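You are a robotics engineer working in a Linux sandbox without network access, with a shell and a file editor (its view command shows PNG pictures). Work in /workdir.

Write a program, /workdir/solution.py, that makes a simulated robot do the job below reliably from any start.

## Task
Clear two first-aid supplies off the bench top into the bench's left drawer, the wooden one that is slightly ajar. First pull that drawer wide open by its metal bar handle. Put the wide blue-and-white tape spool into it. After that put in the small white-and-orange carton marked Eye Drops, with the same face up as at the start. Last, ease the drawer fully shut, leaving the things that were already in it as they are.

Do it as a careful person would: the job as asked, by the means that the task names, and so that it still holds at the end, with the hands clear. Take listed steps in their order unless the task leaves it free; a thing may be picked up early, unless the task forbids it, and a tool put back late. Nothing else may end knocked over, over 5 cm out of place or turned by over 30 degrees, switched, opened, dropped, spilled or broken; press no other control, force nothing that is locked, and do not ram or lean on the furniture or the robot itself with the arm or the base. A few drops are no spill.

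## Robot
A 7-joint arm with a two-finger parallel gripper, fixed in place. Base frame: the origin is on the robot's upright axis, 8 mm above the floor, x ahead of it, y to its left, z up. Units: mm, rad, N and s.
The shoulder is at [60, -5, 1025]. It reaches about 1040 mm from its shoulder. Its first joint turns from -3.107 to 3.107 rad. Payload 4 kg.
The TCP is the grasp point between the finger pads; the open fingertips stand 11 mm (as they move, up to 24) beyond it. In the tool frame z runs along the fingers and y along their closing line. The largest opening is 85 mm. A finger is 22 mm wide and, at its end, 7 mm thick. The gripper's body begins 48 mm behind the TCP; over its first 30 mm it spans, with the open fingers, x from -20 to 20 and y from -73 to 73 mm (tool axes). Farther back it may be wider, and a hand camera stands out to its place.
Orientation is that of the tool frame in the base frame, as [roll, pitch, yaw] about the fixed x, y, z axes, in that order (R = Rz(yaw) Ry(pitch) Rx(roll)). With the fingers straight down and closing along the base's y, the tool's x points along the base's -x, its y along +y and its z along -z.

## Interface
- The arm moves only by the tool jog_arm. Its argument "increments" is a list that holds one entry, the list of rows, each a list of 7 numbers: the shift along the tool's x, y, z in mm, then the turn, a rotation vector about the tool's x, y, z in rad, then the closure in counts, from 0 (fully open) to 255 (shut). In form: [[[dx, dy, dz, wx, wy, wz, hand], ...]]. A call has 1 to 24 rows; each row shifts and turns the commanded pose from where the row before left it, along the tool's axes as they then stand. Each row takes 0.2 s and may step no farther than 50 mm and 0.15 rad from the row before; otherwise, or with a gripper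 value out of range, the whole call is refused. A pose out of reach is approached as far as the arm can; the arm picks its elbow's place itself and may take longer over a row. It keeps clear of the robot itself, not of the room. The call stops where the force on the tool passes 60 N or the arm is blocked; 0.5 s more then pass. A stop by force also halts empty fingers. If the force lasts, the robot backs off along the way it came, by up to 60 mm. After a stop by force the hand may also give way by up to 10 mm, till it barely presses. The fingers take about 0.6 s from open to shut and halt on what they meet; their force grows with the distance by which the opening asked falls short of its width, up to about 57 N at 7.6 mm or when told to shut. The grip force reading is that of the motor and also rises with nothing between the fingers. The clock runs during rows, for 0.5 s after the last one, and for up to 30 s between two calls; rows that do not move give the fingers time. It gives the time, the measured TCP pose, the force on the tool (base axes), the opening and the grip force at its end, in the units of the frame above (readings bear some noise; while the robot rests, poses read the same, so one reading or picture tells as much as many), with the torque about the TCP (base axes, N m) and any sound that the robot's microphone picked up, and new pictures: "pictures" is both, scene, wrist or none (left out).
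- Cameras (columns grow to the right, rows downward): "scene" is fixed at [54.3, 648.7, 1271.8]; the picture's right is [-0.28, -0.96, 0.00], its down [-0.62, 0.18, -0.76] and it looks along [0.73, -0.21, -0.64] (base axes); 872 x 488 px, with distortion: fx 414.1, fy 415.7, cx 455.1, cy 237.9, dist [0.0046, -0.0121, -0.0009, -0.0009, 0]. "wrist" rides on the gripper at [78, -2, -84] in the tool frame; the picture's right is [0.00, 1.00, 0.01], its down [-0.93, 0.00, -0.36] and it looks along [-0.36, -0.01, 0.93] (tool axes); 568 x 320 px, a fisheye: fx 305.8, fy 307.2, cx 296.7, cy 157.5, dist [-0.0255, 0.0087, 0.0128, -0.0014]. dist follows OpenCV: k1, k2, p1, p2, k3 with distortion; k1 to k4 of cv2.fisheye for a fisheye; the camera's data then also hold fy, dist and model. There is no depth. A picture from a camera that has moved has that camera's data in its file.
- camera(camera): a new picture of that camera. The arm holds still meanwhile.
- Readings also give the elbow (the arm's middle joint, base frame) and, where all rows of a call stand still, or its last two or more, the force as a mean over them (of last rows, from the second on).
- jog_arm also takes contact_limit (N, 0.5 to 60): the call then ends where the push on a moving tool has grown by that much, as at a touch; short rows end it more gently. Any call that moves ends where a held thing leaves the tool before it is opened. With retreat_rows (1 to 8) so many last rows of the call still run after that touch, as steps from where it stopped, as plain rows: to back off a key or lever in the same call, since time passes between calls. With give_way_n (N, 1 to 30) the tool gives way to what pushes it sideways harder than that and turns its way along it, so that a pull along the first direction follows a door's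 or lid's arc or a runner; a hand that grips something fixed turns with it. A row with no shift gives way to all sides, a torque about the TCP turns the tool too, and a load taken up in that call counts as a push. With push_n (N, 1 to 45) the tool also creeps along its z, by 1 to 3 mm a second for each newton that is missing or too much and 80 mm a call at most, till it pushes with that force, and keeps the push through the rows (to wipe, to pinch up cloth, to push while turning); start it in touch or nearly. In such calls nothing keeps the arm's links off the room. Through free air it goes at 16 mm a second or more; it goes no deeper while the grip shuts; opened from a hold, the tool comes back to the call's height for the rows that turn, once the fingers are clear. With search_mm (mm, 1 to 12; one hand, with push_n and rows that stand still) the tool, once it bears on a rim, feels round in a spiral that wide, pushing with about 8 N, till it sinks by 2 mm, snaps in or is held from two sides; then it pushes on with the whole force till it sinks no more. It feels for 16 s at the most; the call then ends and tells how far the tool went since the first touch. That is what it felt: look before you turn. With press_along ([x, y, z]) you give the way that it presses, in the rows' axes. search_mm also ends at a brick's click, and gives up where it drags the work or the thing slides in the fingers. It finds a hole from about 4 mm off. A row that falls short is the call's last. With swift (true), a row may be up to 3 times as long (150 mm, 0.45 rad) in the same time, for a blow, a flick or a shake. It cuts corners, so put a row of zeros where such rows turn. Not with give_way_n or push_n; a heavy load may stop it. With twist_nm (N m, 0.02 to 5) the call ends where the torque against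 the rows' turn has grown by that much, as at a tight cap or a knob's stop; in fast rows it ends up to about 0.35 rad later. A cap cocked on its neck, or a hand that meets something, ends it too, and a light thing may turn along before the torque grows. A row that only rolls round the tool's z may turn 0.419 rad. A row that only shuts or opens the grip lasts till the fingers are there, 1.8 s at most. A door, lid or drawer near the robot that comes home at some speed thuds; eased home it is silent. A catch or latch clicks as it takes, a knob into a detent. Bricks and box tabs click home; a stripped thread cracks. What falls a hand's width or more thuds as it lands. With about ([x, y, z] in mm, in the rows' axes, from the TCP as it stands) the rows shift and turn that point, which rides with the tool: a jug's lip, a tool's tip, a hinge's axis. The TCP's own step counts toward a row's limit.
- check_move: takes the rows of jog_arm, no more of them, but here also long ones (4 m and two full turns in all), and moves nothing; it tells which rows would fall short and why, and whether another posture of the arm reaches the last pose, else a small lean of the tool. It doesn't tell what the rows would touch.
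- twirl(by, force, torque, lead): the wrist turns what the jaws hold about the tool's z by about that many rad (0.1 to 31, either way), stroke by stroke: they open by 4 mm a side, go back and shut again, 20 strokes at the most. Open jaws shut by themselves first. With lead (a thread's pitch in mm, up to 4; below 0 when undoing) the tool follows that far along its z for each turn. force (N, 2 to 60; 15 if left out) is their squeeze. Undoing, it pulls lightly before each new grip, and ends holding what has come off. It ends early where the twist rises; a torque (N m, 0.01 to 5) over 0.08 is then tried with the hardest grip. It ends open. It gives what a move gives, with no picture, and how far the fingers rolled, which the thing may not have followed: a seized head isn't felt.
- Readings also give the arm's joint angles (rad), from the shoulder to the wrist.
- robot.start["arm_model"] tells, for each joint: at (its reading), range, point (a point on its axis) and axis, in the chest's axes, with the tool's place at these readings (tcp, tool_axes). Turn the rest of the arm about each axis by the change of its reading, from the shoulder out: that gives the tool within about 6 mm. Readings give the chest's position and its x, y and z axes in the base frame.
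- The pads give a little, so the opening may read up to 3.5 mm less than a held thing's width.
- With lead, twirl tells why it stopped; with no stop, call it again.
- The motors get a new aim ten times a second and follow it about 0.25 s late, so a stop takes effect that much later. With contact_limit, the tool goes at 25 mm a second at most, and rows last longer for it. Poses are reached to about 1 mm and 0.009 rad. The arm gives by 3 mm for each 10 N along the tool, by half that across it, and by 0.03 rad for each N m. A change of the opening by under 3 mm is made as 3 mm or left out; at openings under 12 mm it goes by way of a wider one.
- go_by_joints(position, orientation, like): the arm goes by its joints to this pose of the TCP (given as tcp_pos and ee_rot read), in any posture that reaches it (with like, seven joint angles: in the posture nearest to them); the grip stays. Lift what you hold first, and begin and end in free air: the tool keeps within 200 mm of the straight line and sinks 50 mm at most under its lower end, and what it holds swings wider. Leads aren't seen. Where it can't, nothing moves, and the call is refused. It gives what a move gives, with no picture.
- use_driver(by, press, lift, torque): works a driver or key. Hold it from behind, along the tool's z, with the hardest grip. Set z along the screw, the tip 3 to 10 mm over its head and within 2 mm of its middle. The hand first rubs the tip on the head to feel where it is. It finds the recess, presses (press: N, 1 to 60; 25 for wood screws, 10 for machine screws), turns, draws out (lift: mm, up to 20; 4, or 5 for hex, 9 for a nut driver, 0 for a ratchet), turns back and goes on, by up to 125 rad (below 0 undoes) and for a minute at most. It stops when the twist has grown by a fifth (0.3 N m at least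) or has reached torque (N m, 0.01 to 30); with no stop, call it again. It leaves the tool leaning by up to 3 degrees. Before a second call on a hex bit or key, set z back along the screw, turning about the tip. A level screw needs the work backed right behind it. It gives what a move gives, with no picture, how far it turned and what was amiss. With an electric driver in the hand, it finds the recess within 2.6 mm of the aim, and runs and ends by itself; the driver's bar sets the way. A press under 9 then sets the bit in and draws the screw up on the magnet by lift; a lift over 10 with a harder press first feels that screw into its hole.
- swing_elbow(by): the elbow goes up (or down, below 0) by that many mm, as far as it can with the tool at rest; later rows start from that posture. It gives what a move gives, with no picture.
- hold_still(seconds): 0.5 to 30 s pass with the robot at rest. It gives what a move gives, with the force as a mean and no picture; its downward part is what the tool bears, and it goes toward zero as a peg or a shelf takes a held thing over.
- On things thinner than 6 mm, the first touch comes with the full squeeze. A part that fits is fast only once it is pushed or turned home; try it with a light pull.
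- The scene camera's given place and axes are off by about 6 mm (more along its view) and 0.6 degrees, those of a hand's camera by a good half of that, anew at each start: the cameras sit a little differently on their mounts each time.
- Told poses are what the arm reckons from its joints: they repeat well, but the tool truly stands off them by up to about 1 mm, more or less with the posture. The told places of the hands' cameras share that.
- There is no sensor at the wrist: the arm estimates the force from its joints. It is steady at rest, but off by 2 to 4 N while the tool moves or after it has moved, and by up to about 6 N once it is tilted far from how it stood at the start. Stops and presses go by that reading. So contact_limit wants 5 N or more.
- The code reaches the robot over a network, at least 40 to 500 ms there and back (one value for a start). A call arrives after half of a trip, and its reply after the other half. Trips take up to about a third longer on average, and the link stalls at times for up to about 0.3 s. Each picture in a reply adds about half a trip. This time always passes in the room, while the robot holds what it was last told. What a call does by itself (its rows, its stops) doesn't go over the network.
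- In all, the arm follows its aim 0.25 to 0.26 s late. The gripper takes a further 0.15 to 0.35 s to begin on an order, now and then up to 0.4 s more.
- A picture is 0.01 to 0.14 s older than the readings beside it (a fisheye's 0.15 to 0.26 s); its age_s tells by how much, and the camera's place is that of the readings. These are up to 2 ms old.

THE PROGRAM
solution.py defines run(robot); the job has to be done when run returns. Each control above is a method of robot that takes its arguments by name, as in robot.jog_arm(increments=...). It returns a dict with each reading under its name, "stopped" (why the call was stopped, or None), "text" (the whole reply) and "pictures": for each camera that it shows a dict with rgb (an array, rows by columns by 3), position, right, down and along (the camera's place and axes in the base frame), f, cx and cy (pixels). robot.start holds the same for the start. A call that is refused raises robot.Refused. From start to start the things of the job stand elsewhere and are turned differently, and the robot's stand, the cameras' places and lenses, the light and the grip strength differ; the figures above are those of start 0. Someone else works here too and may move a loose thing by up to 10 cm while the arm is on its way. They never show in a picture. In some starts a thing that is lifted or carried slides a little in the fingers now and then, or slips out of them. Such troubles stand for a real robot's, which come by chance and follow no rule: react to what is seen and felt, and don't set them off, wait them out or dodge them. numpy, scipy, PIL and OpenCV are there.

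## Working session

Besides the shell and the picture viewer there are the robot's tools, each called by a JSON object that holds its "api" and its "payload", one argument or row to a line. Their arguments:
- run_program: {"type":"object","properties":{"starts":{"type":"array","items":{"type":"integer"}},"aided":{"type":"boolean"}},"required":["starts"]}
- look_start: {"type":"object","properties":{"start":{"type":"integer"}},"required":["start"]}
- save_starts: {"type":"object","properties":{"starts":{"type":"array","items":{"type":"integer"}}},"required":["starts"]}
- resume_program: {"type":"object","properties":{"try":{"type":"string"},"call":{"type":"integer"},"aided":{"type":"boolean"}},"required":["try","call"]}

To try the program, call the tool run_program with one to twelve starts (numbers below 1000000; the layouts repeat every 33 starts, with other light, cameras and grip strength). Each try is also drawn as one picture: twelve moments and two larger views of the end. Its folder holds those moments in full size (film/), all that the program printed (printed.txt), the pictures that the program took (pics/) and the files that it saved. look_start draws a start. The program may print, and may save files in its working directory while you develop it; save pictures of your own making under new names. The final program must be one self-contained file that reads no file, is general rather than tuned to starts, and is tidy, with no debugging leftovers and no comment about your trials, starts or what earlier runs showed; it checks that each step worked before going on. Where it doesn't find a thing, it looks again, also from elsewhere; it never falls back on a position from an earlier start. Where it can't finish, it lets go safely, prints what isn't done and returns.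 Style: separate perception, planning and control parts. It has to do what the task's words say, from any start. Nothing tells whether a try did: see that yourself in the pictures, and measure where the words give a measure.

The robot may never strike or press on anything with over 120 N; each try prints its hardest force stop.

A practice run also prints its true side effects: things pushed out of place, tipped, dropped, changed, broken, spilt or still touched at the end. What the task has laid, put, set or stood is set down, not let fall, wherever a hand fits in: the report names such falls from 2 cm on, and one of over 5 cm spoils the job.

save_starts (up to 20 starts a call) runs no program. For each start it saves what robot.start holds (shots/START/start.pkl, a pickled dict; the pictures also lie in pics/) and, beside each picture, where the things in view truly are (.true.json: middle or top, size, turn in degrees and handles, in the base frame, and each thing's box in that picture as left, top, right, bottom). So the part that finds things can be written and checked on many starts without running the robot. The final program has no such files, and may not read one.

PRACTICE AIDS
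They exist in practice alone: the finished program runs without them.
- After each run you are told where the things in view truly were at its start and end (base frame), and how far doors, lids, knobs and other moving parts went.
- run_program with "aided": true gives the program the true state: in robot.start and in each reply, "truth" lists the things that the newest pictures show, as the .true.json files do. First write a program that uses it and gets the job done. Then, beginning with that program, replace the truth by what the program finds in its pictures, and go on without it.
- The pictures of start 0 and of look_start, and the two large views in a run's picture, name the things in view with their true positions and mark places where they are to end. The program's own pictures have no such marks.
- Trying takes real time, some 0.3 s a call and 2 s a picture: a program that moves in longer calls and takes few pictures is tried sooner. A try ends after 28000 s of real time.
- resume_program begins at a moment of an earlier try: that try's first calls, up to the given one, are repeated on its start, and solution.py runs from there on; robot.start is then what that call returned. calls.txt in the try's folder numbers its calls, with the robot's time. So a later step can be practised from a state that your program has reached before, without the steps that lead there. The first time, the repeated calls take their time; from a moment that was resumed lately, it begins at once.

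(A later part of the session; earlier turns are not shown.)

View /workdir/pics/m_scene0.png

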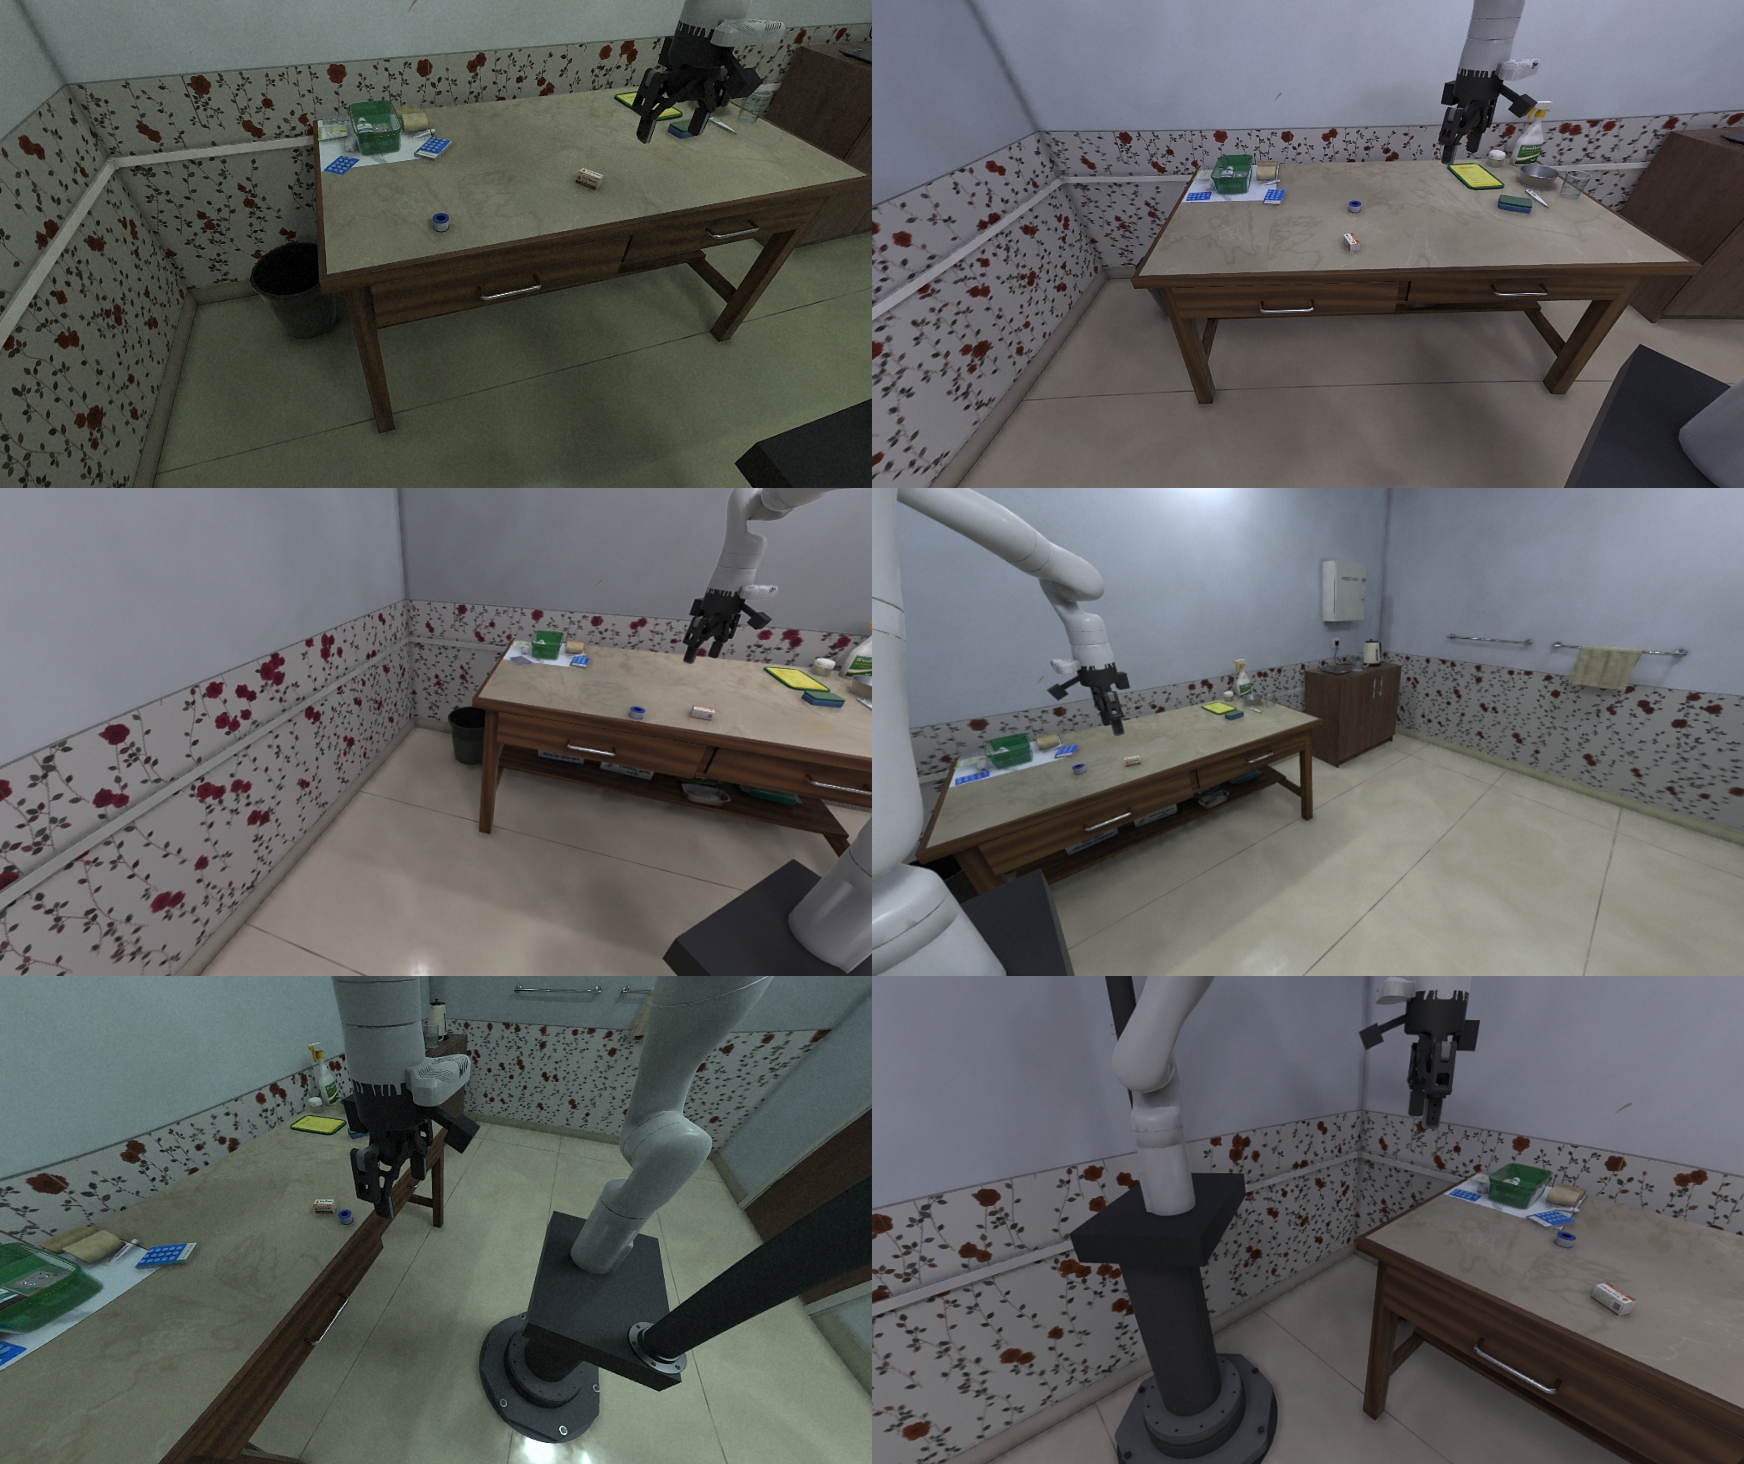

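View /workdir/pics/m_wrist0.png

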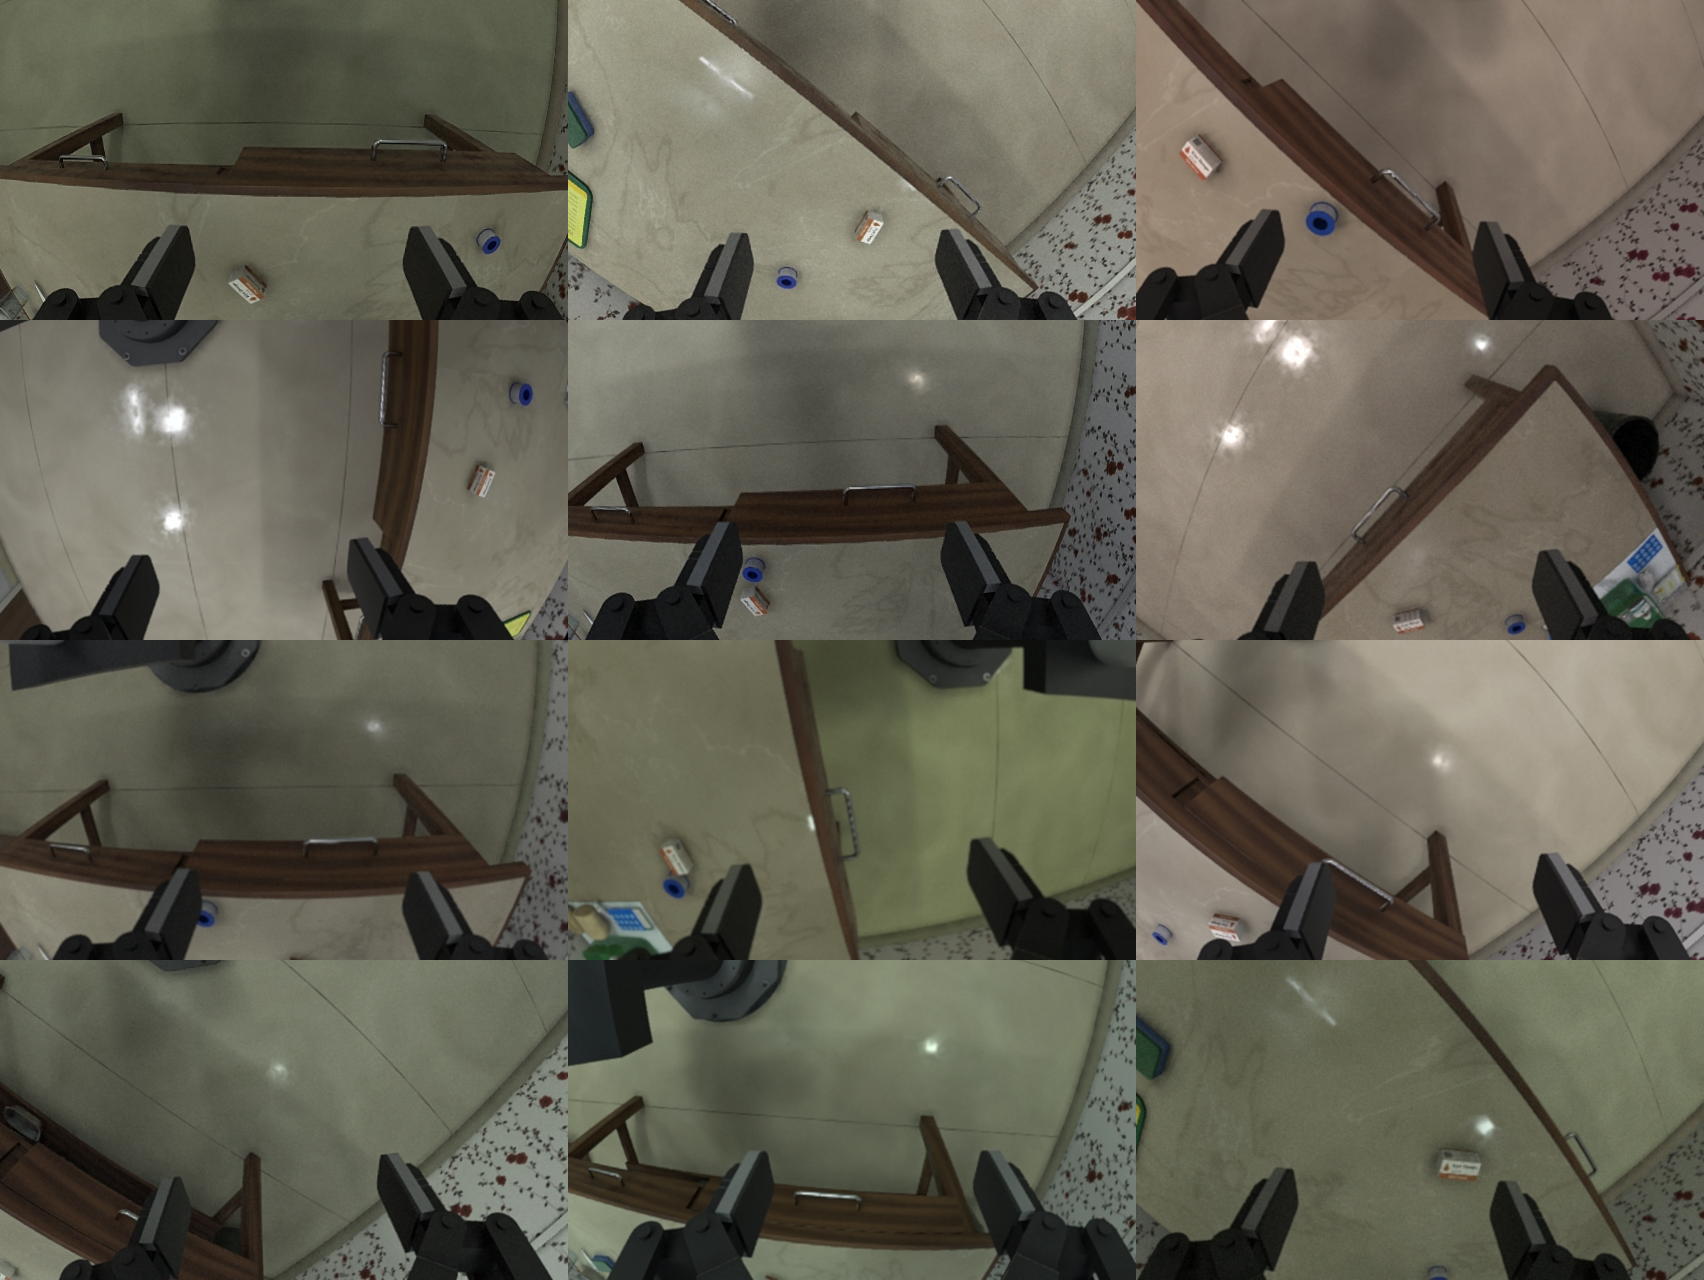

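View /workdir/pics/m_scene6.png

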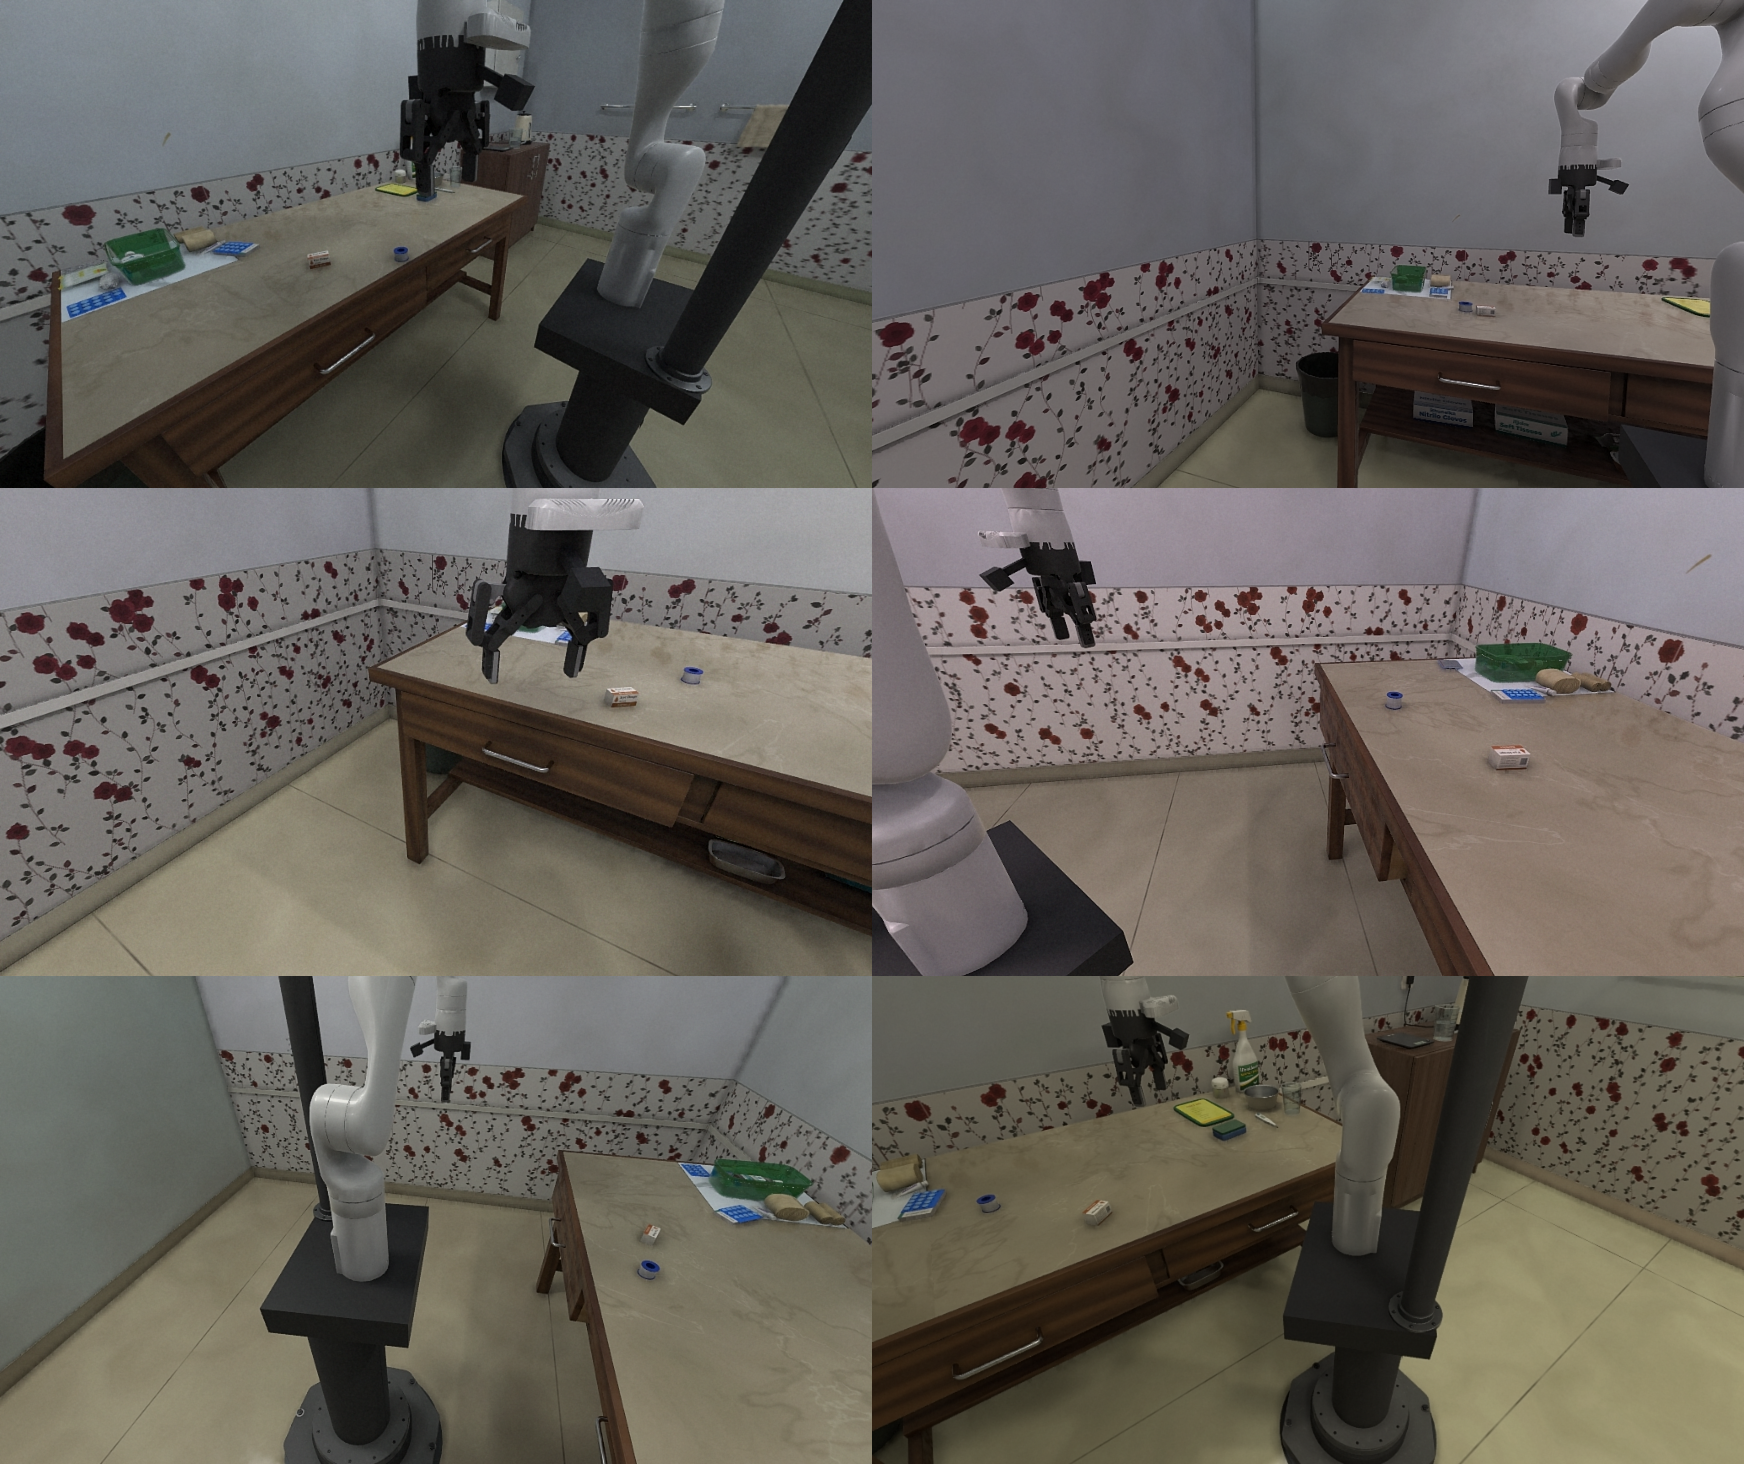

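View /workdir/pics/m_wrist12.png

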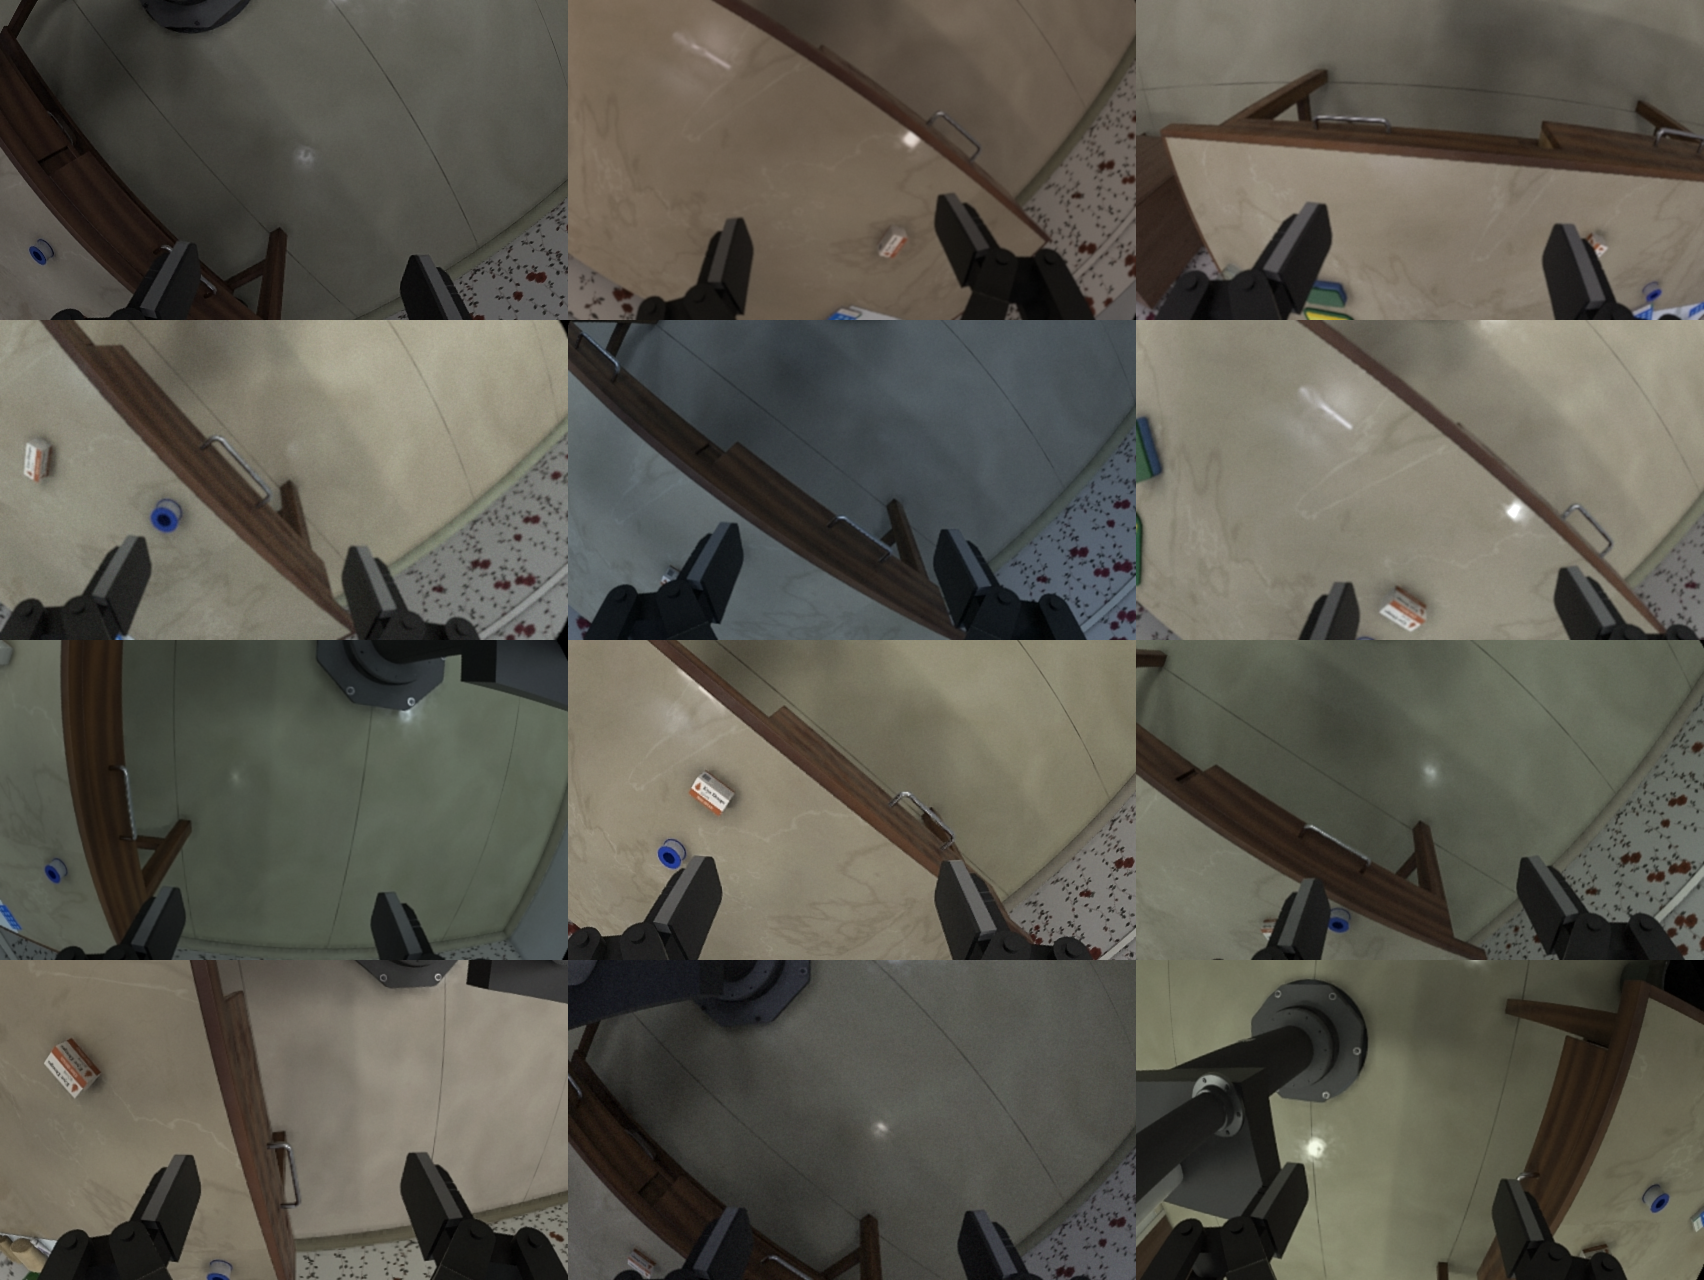

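View /workdir/pics/m_scene18.png

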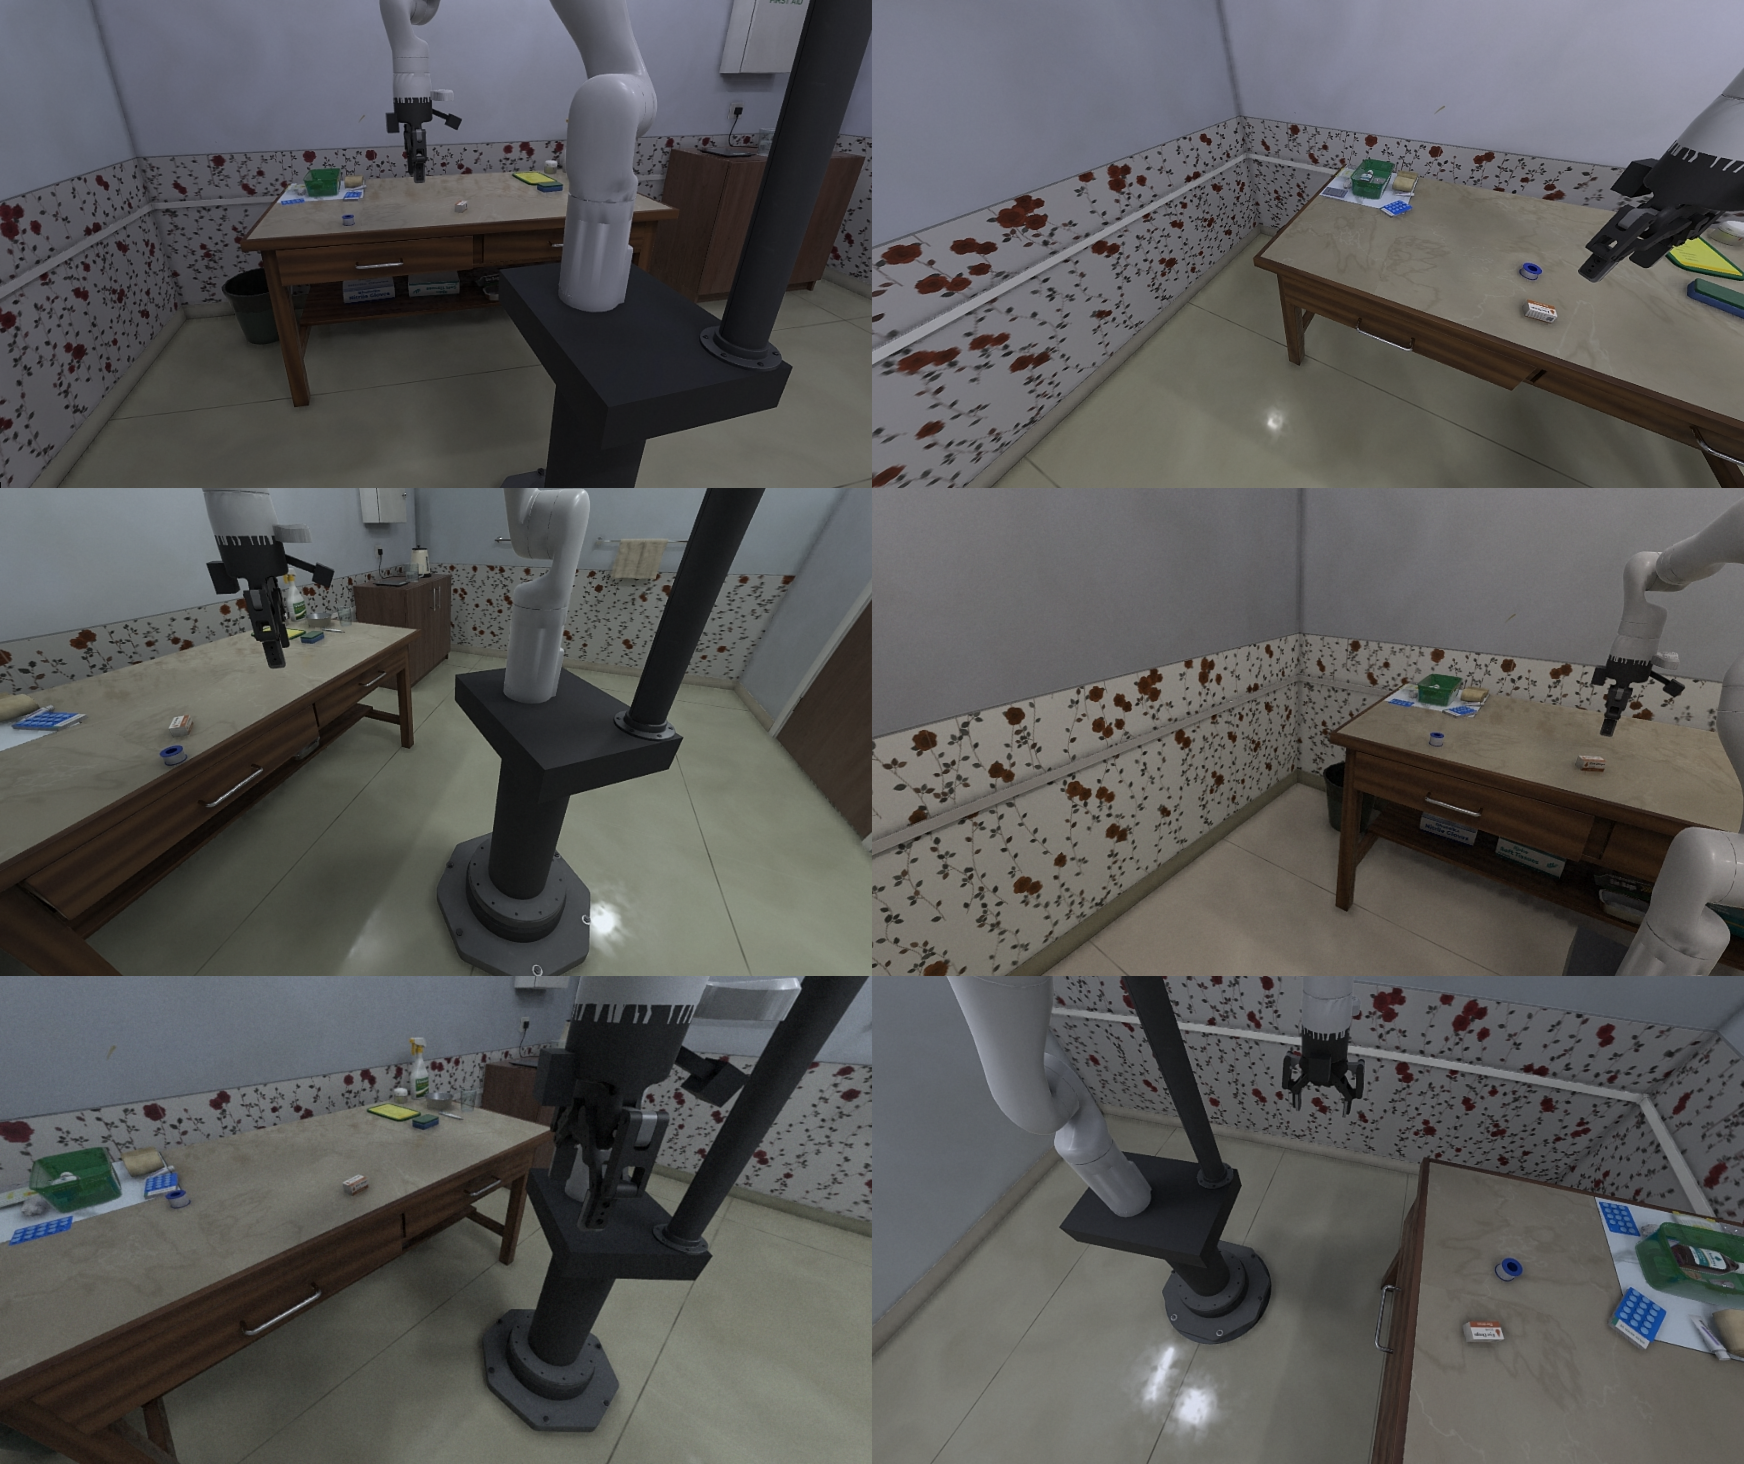

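```bash
cd /workdir && python3 -c "
import pickle,json,numpy as np
np.set_printoptions(suppress=True,precision=0,linewidth=200)
for s in range(33):
    d=pickle.load(open(f'shots/{s}/start.pkl','rb'))
    t=json.load(open(f'shots/{s}/pics/000_scene.true.json'))['things']
    dr,sp,ca=t
    h=np.array(dr['handles'][0]); c=np.array(dr['centre'])
    a=np.array(dr['axis']); a/=np.linalg.norm(a); inn=-a; left=np.cross([0,0,1],inn)
    f=lambda p:np.array([(np.array(p)-h)@inn,(np.array(p)-h)@left,p[2]-h[2]])
    op=h+a*(dr['shut_open'][1]-dr['now'])
    sh=np.array([60,0,1025])
    print(s,'yaw%4.0f'%np.degrees(np.arctan2(inn[1],inn[0])),'top',sp['foot_top_z'][0],'top-h',sp['foot_top_z'][0]-h[2], '%.4f'%((h[2]+8)/(sp['foot_top_z'][0]+8)),'trav',dr['shut_open'][1],'c',f(c),'sp',f(sp['centre'])[:2],'ca',f(ca['centre'])[:2],'sh',f(sh)[:2],'open',op[:2],'r %.0f'%np.hypot(*(op-sh)[:2]), 'rs %.0f %.0f'%(np.hypot(*(sp['centre']-sh)[:2]),np.hypot(*(ca['centre']-sh)[:2])), 'tcp-top %.0f'%(d['tcp_pos'][2]-sp['foot_top_z'][0]))
for s in range(12):
    d=pickle.load(open(f'shots/{s}/start.pkl','rb'))
    from scipy.spatial.transform import Rotation as R
    Rm=R.from_euler('xyz',d['ee_rot']).as_matrix()
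    w=d['pictures']['wrist']
    np.set_printoptions(precision=2)
    print(s,Rm.T@(w['position']-d['tcp_pos']),Rm.T@w['along'],w['f'],w['cx'],w['cy'],d['grip_width'],d['joint angles'])
"
```

```text
0 yaw  -1 top 722.0 top-h 106.0 0.8548 trav 309.0 c [195.  -1. -25.] sp [127. 123.] ca [ 195. -265.] sh [-525. -367.] open [318. 365.] r 446 rs 816 727 tcp-top 275
1 yaw -40 top 638.0 top-h 92.0 0.8576 trav 308.0 c [194.  -1. -22.] sp [ 338. -213.] ca [ 145. -177.] sh [-437. -530.] open [527. 301.] r 555 rs 838 681 tcp-top 311
2 yaw -43 top 751.0 top-h 109.0 0.8564 trav 351.0 c [222.  -1. -25.] sp [  86. -120.] ca [ 152. -323.] sh [-573. -333.] open [481.  60.] r 425 rs 692 725 tcp-top 280
3 yaw  87 top 661.0 top-h 95.0 0.8580 trav 313.0 c [198.   1. -22.] sp [243.  26.] ca [ 174. -139.] sh [-577.  240.] open [318. 287.] r 386 rs 848 841 tcp-top 300
4 yaw   3 top 698.0 top-h 102.0 0.8555 trav 311.0 c [196.  -1. -24.] sp [  92. -232.] ca [ 177. -248.] sh [-546. -300.] open [317. 313.] r 405 rs 641 724 tcp-top 314
5 yaw  47 top 648.0 top-h 95.0 0.8552 trav 312.0 c [198.   0. -23.] sp [348.  27.] ca [167. -88.] sh [-275.  639.] open [ 528. -435.] r 639 rs 873 851 tcp-top 314
6 yaw   2 top 744.0 top-h 110.0 0.8537 trav 319.0 c [202.  -0. -25.] sp [  77. -243.] ca [228. -82.] sh [-435. -442.] open [202. 447.] r 469 rs 549 755 tcp-top 299
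7 yaw -87 top 735.0 top-h 106.0 0.8573 trav 348.0 c [219.  -1. -25.] sp [334.   4.] ca [299. -57.] sh [-448. -322.] open [ 389. -126.] r 352 rs 847 792 tcp-top 312
8 yaw -43 top 755.0 top-h 110.0 0.8558 trav 354.0 c [224.   1. -26.] sp [ 393. -283.] ca [ 174. -163.] sh [-339. -608.] open [494. 426.] r 608 rs 800 678 tcp-top 225
9 yaw -45 top 800.0 top-h 117.0 0.8552 trav 343.0 c [216.   0. -27.] sp [172.  41.] ca [ 291. -249.] sh [-505. -436.] open [513. 162.] r 481 rs 828 817 tcp-top 214
10 yaw  -5 top 649.0 top-h 95.0 0.8554 trav 310.0 c [196.   1. -23.] sp [ 165. -253.] ca [ 205. -115.] sh [-419. -455.] open [247. 440.] r 478 rs 618 711 tcp-top 273
11 yaw -43 top 730.0 top-h 107.0 0.8550 trav 319.0 c [202.   1. -25.] sp [363. -67.] ca [ 173. -255.] sh [-245. -647.] open [475. 497.] r 647 rs 840 573 tcp-top 263
12 yaw -49 top 713.0 top-h 104.0 0.8558 trav 342.0 c [216.   1. -25.] sp [ 156. -236.] ca [277. -65.] sh [-274. -621.] open [515. 423.] r 621 rs 577 783 tcp-top 231
13 yaw -41 top 705.0 top-h 104.0 0.8541 trav 343.0 c [217.  -1. -24.] sp [118.  46.] ca [234. -32.] sh [-413. -460.] open [444. 277.] r 473 rs 734 776 tcp-top 315
14 yaw  -0 top 768.0 top-h 112.0 0.8557 trav 342.0 c [216.  -1. -26.] sp [351.  21.] ca [ 202. -230.] sh [-474. -427.] open [234. 427.] r 461 rs 939 704 tcp-top 309
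15 yaw -48 top 734.0 top-h 107.0 0.8558 trav 356.0 c [225.   1. -25.] sp [106. -50.] ca [ 219. -266.] sh [-447. -400.] open [447. 169.] r 422 rs 655 680 tcp-top 280
16 yaw -38 top 783.0 top-h 113.0 0.8571 trav 340.0 c [215.  -0. -27.] sp [ 121. -217.] ca [ 266. -264.] sh [-500. -440.] open [491. 219.] r 483 rs 660 786 tcp-top 277
17 yaw -43 top 726.0 top-h 106.0 0.8556 trav 311.0 c [196.  -1. -24.] sp [ 369. -202.] ca [ 251. -216.] sh [-335. -581.] open [503. 380.] r 584 rs 799 690 tcp-top 228
18 yaw -93 top 661.0 top-h 95.0 0.8580 trav 308.0 c [194.  -0. -22.] sp [118.  84.] ca [ 180. -281.] sh [-569. -335.] open [ 380. -315.] r 448 rs 805 751 tcp-top 227
19 yaw -41 top 717.0 top-h 104.0 0.8566 trav 353.0 c [223.   1. -24.] sp [ 315. -328.] ca [ 162. -326.] sh [-349. -613.] open [494. 434.] r 614 rs 723 586 tcp-top 314
20 yaw -41 top 623.0 top-h 91.0 0.8558 trav 308.0 c [194.   0. -21.] sp [69. 54.] ca [165. -24.] sh [-553. -279.] open [457.  23.] r 397 rs 706 762 tcp-top 244
21 yaw -83 top 836.0 top-h 121.0 0.8566 trav 351.0 c [222.  -1. -28.] sp [151. 104.] ca [ 227. -306.] sh [-463. -394.] open [ 470. -106.] r 423 rs 790 695 tcp-top 219
22 yaw -44 top 711.0 top-h 103.0 0.8567 trav 342.0 c [216.   0. -24.] sp [390.  69.] ca [ 159. -277.] sh [-271. -635.] open [481. 476.] r 635 rs 966 560 tcp-top 250
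23 yaw  86 top 726.0 top-h 107.0 0.8542 trav 349.0 c [221.   0. -25.] sp [227. 125.] ca [170. -23.] sh [-632.   66.] open [149. 320.] r 332 rs 861 807 tcp-top 212
24 yaw  -6 top 679.0 top-h 99.0 0.8559 trav 321.0 c [203.  -1. -23.] sp [ 153. -259.] ca [ 275. -198.] sh [-492. -432.] open [317. 406.] r 480 rs 669 802 tcp-top 229
25 yaw -45 top 749.0 top-h 108.0 0.8573 trav 315.0 c [199.   1. -25.] sp [ 219. -267.] ca [137. -84.] sh [-572. -366.] open [527.  53.] r 470 rs 797 762 tcp-top 278
26 yaw -96 top 699.0 top-h 101.0 0.8571 trav 305.0 c [193.   0. -23.] sp [ 307. -202.] ca [ 152. -262.] sh [-563. -313.] open [ 342. -324.] r 429 rs 876 716 tcp-top 204
27 yaw -51 top 730.0 top-h 106.0 0.8564 trav 307.0 c [195.  -0. -25.] sp [ 191. -112.] ca [ 218. -209.] sh [-465. -568.] open [623. 209.] r 601 rs 799 771 tcp-top 212
28 yaw -39 top 773.0 top-h 114.0 0.8540 trav 343.0 c [216.   1. -27.] sp [ 198. -142.] ca [ 274. -156.] sh [-428. -506.] open [476. 314.] r 522 rs 724 784 tcp-top 249
29 yaw -92 top 814.0 top-h 118.0 0.8564 trav 350.0 c [221.  -0. -27.] sp [115. -22.] ca [ 214. -151.] sh [-529. -334.] open [ 385. -235.] r 401 rs 716 766 tcp-top 221
30 yaw  38 top 633.0 top-h 92.0 0.8565 trav 309.0 c [195.  -1. -22.] sp [ 222. -131.] ca [160. -98.] sh [-503. -375.] open [ 10. 438.] r 441 rs 765 719 tcp-top 279
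31 yaw -42 top 710.0 top-h 103.0 0.8565 trav 350.0 c [222.  -0. -24.] sp [ 329. -210.] ca [202. -86.] sh [-404. -570.] open [514. 357.] r 578 rs 817 775 tcp-top 261
32 yaw -43 top 651.0 top-h 95.0 0.8558 trav 319.0 c [202.  -0. -22.] sp [ 274. -175.] ca [ 171. -107.] sh [-485. -433.] open [506. 174.] r 479 rs 802 733 tcp-top 300
0 [ 77.6   -0.83 -83.9 ] [-0.35 -0.01  0.93] 305.8 296.7 157.5 85.2 [-0.047, 0.555, -0.691, 1.4, 0.354, 1.311, 2.484]
1 [ 85.4   -3.88 -84.1 ] [-0.42  0.06  0.91] 285.1 280.7 160.9 85.3 [0.124, 0.571, 0.74, 1.532, -0.403, 1.196, -2.456]
2 [ 76.99   3.99 -84.5 ] [-0.42  0.04  0.91] 295.4 269.4 165.3 85.2 [-0.007, 0.49, 0.689, 1.353, -0.309, 1.405, -2.452]
3 [ 78.49   7.37 -83.6 ] [-0.36  0.04  0.93] 281.3 271.2 156.4 85.1 [0.81, 0.415, 0.019, 1.614, -0.01, 1.112, 2.356]
4 [ 79.19  -1.08 -85.52] [-0.45  0.    0.89] 310.1 268.0 152.3 85.3 [0.393, 0.297, -0.321, 1.637, 0.096, 1.223, 2.407]
5 [ 77.9  -1.7 -84.4] [-0.42 -0.05  0.91] 303.6 268.4 168.9 85.2 [0.18, 0.562, 0.77, 1.513, -0.405, 1.23, -2.492]
6 [ 83.19  -4.38 -84.7 ] [-0.37 -0.03  0.93] 305.6 288.5 151.7 85.0 [1.044, 0.293, -0.009, 1.517, 0.002, 1.332, 2.087]
7 [ 77.    3.4 -85.1] [-0.45 -0.01  0.89] 304.0 288.5 168.0 85.2 [-1.276, 0.318, -0.003, 1.471, 0.002, 1.351, -1.869]
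8 [ 82.87  -4.19 -79.23] [-0.44 -0.    0.9 ] 305.4 277.8 157.9 85.2 [0.588, 0.506, -0.192, 1.41, 0.098, 1.236, 2.354]
9 [ 85.4    3.42 -83.9 ] [-0.48  0.04  0.88] 294.6 288.9 160.1 85.1 [0.499, 0.216, -0.232, 1.73, 0.052, 1.203, 2.396]
10 [ 76.2   -3.11 -83.31] [-0.47 -0.02  0.88] 300.9 294.2 159.8 85.2 [1.328, 0.586, -0.017, 1.461, 0.01, 1.093, 1.794]
11 [ 80.2  -0.3 -81.4] [-0.43  0.07  0.9 ] 300.0 280.2 154.9 85.2 [0.326, 0.403, 0.757, 1.627, -0.29, 1.229, -2.651]
```

```bash
mkdir -p /workdir/dev && cd /workdir/dev && cat > lib.py <<'EOF'
import pickle, json, numpy as np, cv2
from scipy.spatial.transform import Rotation as Rot
np.set_printoptions(suppress=True,precision=1,linewidth=200)
class View:
    def __init__(s,p):
        s.rgb=np.asarray(p['rgb']); s.pos=np.array(p['position'],float)
        s.R=np.array([p['right'],p['down'],p['along']],float)
        s.K=np.array([[p['f'],0,p['cx']],[0,p.get('fy',p['f']),p['cy']],[0,0,1.]])
        s.dist=np.array(p['dist'],float); s.fish=p['model']=='fisheye'
    def project(s,P):
        q=(np.asarray(P,float)-s.pos)@s.R.T
        x,y,z=q[...,0],q[...,1],q[...,2]
        k=s.dist
        if s.fish:
            r=np.hypot(x,y)+1e-9; t=np.arctan2(r,z); t2=t*t
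            g=t*(1+t2*(k[0]+t2*(k[1]+t2*(k[2]+t2*k[3]))))/r
            u,v=x*g,y*g; bad=t>1.35
        else:
            zz=np.maximum(z,1e-6);a,b=x/zz,y/zz; r2=np.minimum(a*a+b*b,9)
            g=1+r2*(k[0]+r2*(k[1]+r2*k[4]))
            u=a*g+2*k[2]*a*b+k[3]*(r2+2*a*a); v=b*g+k[2]*(r2+2*b*b)+2*k[3]*a*b; bad=(r2>2.2)|(z<=0)
        out=np.stack([u*s.K[0,0]+s.K[0,2],v*s.K[1,1]+s.K[1,2]],-1)
        out[bad]=-1e4
        return out
    def rays(s,px):
        px=np.asarray(px,float).reshape(-1,1,2)
        n=(cv2.fisheye.undistortPoints(px,s.K,s.dist) if s.fish else cv2.undistortPoints(px,s.K,s.dist)).reshape(-1,2)
        d=np.c_[n,np.ones(len(n))]@s.R
        return d/np.linalg.norm(d,axis=1,keepdims=True)
    def onz(s,px,z):
        d=s.rays(px); return s.pos+d*((z-s.pos[2])/d[:,2:])
    def warp(s,P):
        m=s.project(P).astype(np.float32)
        return cv2.remap(s.rgb,m[...,0],m[...,1],cv2.INTER_LINEAR)
def shot(n):
    d=pickle.load(open(f'/workdir/shots/{n}/start.pkl','rb'))
    t=json.load(open(f'/workdir/shots/{n}/pics/000_scene.true.json'))['things']
    return d,t
EOF
python3 -c "
from lib import *
d,t=shot(18); v=View(d['pictures']['scene'])
print(v.onz([(498,268),(645,264),(790,362),(607,402),(742,345),(592,297)],740))
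print(v.project([[150,130,z] for z in (740,700,680,660)]))
d,t=shot(20); v=View(d['pictures']['scene'])
print(v.onz([(456,675-488),(568,668-488),(682,736-488),(542,771-488),(640,722-488)],740))
d,t=shot(10); v=View(d['pictures']['scene'])
print(v.onz([(261,1307-976),(408,1325-976),(429,1207-976)],740))
"

```

```text
[[ 154.7 -149.3  740. ]
 [-128.4  -97.5  740. ]
 [-109.4  204.1  740. ]
 [ 154.8  205.8  740. ]
 [ -81.6  159.7  740. ]
 [  42.8   -7.   740. ]]
[[575.8 358.8]
 [572.2 383.7]
 [570.5 395.6]
 [568.8 407.1]]
[[ 145.2 -157.4  740. ]
 [-128.9 -116.1  740. ]
 [-115.3  194.9  740. ]
 [ 152.2  201.9  740. ]
 [ -86.7  138.9  740. ]]
[[ -88.2 -113.4  740. ]
 [ 161.6 -122.2  740. ]
 [ 164.4  222.7  740. ]]
```

```bash
cd /workdir && cat > dev/explore1.py <<'EOF'
import pickle, numpy as np
from scipy.spatial.transform import Rotation as Rot
np.set_printoptions(suppress=True,precision=2,linewidth=200)
UP=np.array([0,0,1.])
class Arm:
    def __init__(s,robot):
        s.r=robot; s.st=robot.start; s.hand=0; s.log=[]
    @property
    def p(s): return np.array(s.st['tcp_pos'],float)
    @property
    def R(s): return Rot.from_euler('xyz',s.st['ee_rot']).as_matrix()
    def show(s,tag):
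        t=s.st; print(tag,'t',t['time_s'],t['tcp_pos'],'F',t['ft_force'],'M',t['wrist_torque'],'w',t['grip_width'],t['grip_force'],'q',np.round(t['joint angles'],2),t['stopped'])
    def move(s,p,R=None,step=40,turn=0.12,tag='',**kw):
        R=s.R if R is None else R
        p0,R0=s.p,s.R; rv=Rot.from_matrix(R0.T@R).as_rotvec()
        n=int(max(1,np.ceil(np.linalg.norm(p-p0)/step),np.ceil(np.linalg.norm(rv)/turn)))
        rows=[]
        for i in range(n):
            Ri=R0@Rot.from_rotvec(rv*i/n).as_matrix()
            rows.append([*map(float,Ri.T@(p-p0)/n),*map(float,rv/n),s.hand])
        for i in range(0,n,24):
            s.st=s.r.jog_arm(increments=[rows[i:i+24]],**kw)
            if s.st['stopped']: break
        s.show(tag); print('    err',s.p-p,np.degrees(Rot.from_matrix(R.T@s.R).as_rotvec()))
    def grip(s,h,**kw):
        s.hand=h; s.st=s.r.jog_arm(increments=[[[0]*6+[h]]],**kw); s.show('grip %d'%h)
    def snap(s,tag,cam='wrist'):
        r=s.r.camera(camera=cam); s.log.append((tag,r['pictures'][cam],r.get('truth'),{k:v for k,v in s.st.items() if k!='pictures'}))
        pickle.dump(s.log,open('log.pkl','wb'))
        return r
def frame(z,x):
    z=z/np.linalg.norm(z); x=x-z*(x@z); x/=np.linalg.norm(x); return np.c_[x,np.cross(z,x),z]
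def run(robot):
    A=Arm(robot); T=robot.start['truth']; print(T)
    T=T['things'] if isinstance(T,dict) else T
    dr=[t for t in T if 'drawer' in t['name']][0]; sp=[t for t in T if 'spool' in t['name']][0]; ca=[t for t in T if 'carton' in t['name']][0]
    h=np.array(dr['handles'][0]); inn=-np.array(dr['axis']); inn/=np.linalg.norm(inn); left=np.cross(UP,inn); top=sp['foot_top_z'][0]
    def zdir(deg): a=np.radians(deg); return inn*np.cos(a)-UP*np.sin(a)
    p=h-inn*100; p[2]=top+280
    R=frame(zdir(60),inn)
    az=np.arctan2(p[1],p[0]-60)
    A.st=robot.go_by_joints(position=list(p),orientation=list(Rot.from_matrix(R).as_euler('xyz')),like=[az,0.3,0,1.6,0,1.0,0]); A.show('joints'); print(A.st['text'])
    r=A.snap('s1'); print(r.keys(), r['text']); A.snap('s1','scene')
    for c in (50,100,150,200,230,255,0): A.grip(c)
    print(A.st['text'])
    A.move(p+inn*150-left*100,frame(zdir(60),inn),tag='s2'); A.snap('s2')
    A.move(h-zdir(50)*200,frame(zdir(50),left),tag='h50'); A.snap('h50')
    A.move(h-zdir(20)*120,frame(zdir(20),left),tag='h20'); A.snap('h20'); A.snap('h20','scene')
    A.move(h-zdir(35)*70,frame(zdir(35),left),tag='h35'); A.snap('h35')
    A.grip(140)
    A.move(h,step=10,tag='in',contact_limit=10); A.snap('in'); A.snap('in','scene')
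    A.grip(255); A.snap('held')
    A.move(A.p-inn*100,step=15,tag='pull1',give_way_n=6); print(A.st['text'])
    A.move(A.p,frame(zdir(55),left),tag='tilt')
    A.move(A.p-inn*140,step=15,tag='pull2',give_way_n=6)
    A.move(A.p-inn*100,step=5,tag='pull3',contact_limit=12); print(A.st['text'])
    A.snap('open','scene')
    A.grip(140)
    A.move(A.p-zdir(55)*60,tag='back')
    A.grip(0)
    q=A.p.copy(); q[2]=top+150
    A.move(q,tag='up')
    q=h-inn*170; q[2]=top+170
    A.move(q,frame(zdir(65),inn),tag='look'); r=A.snap('drawer'); print(r['truth']); A.snap('drawer','scene')
EOF
cp dev/explore1.py solution.py
```

```text
(no output)
```

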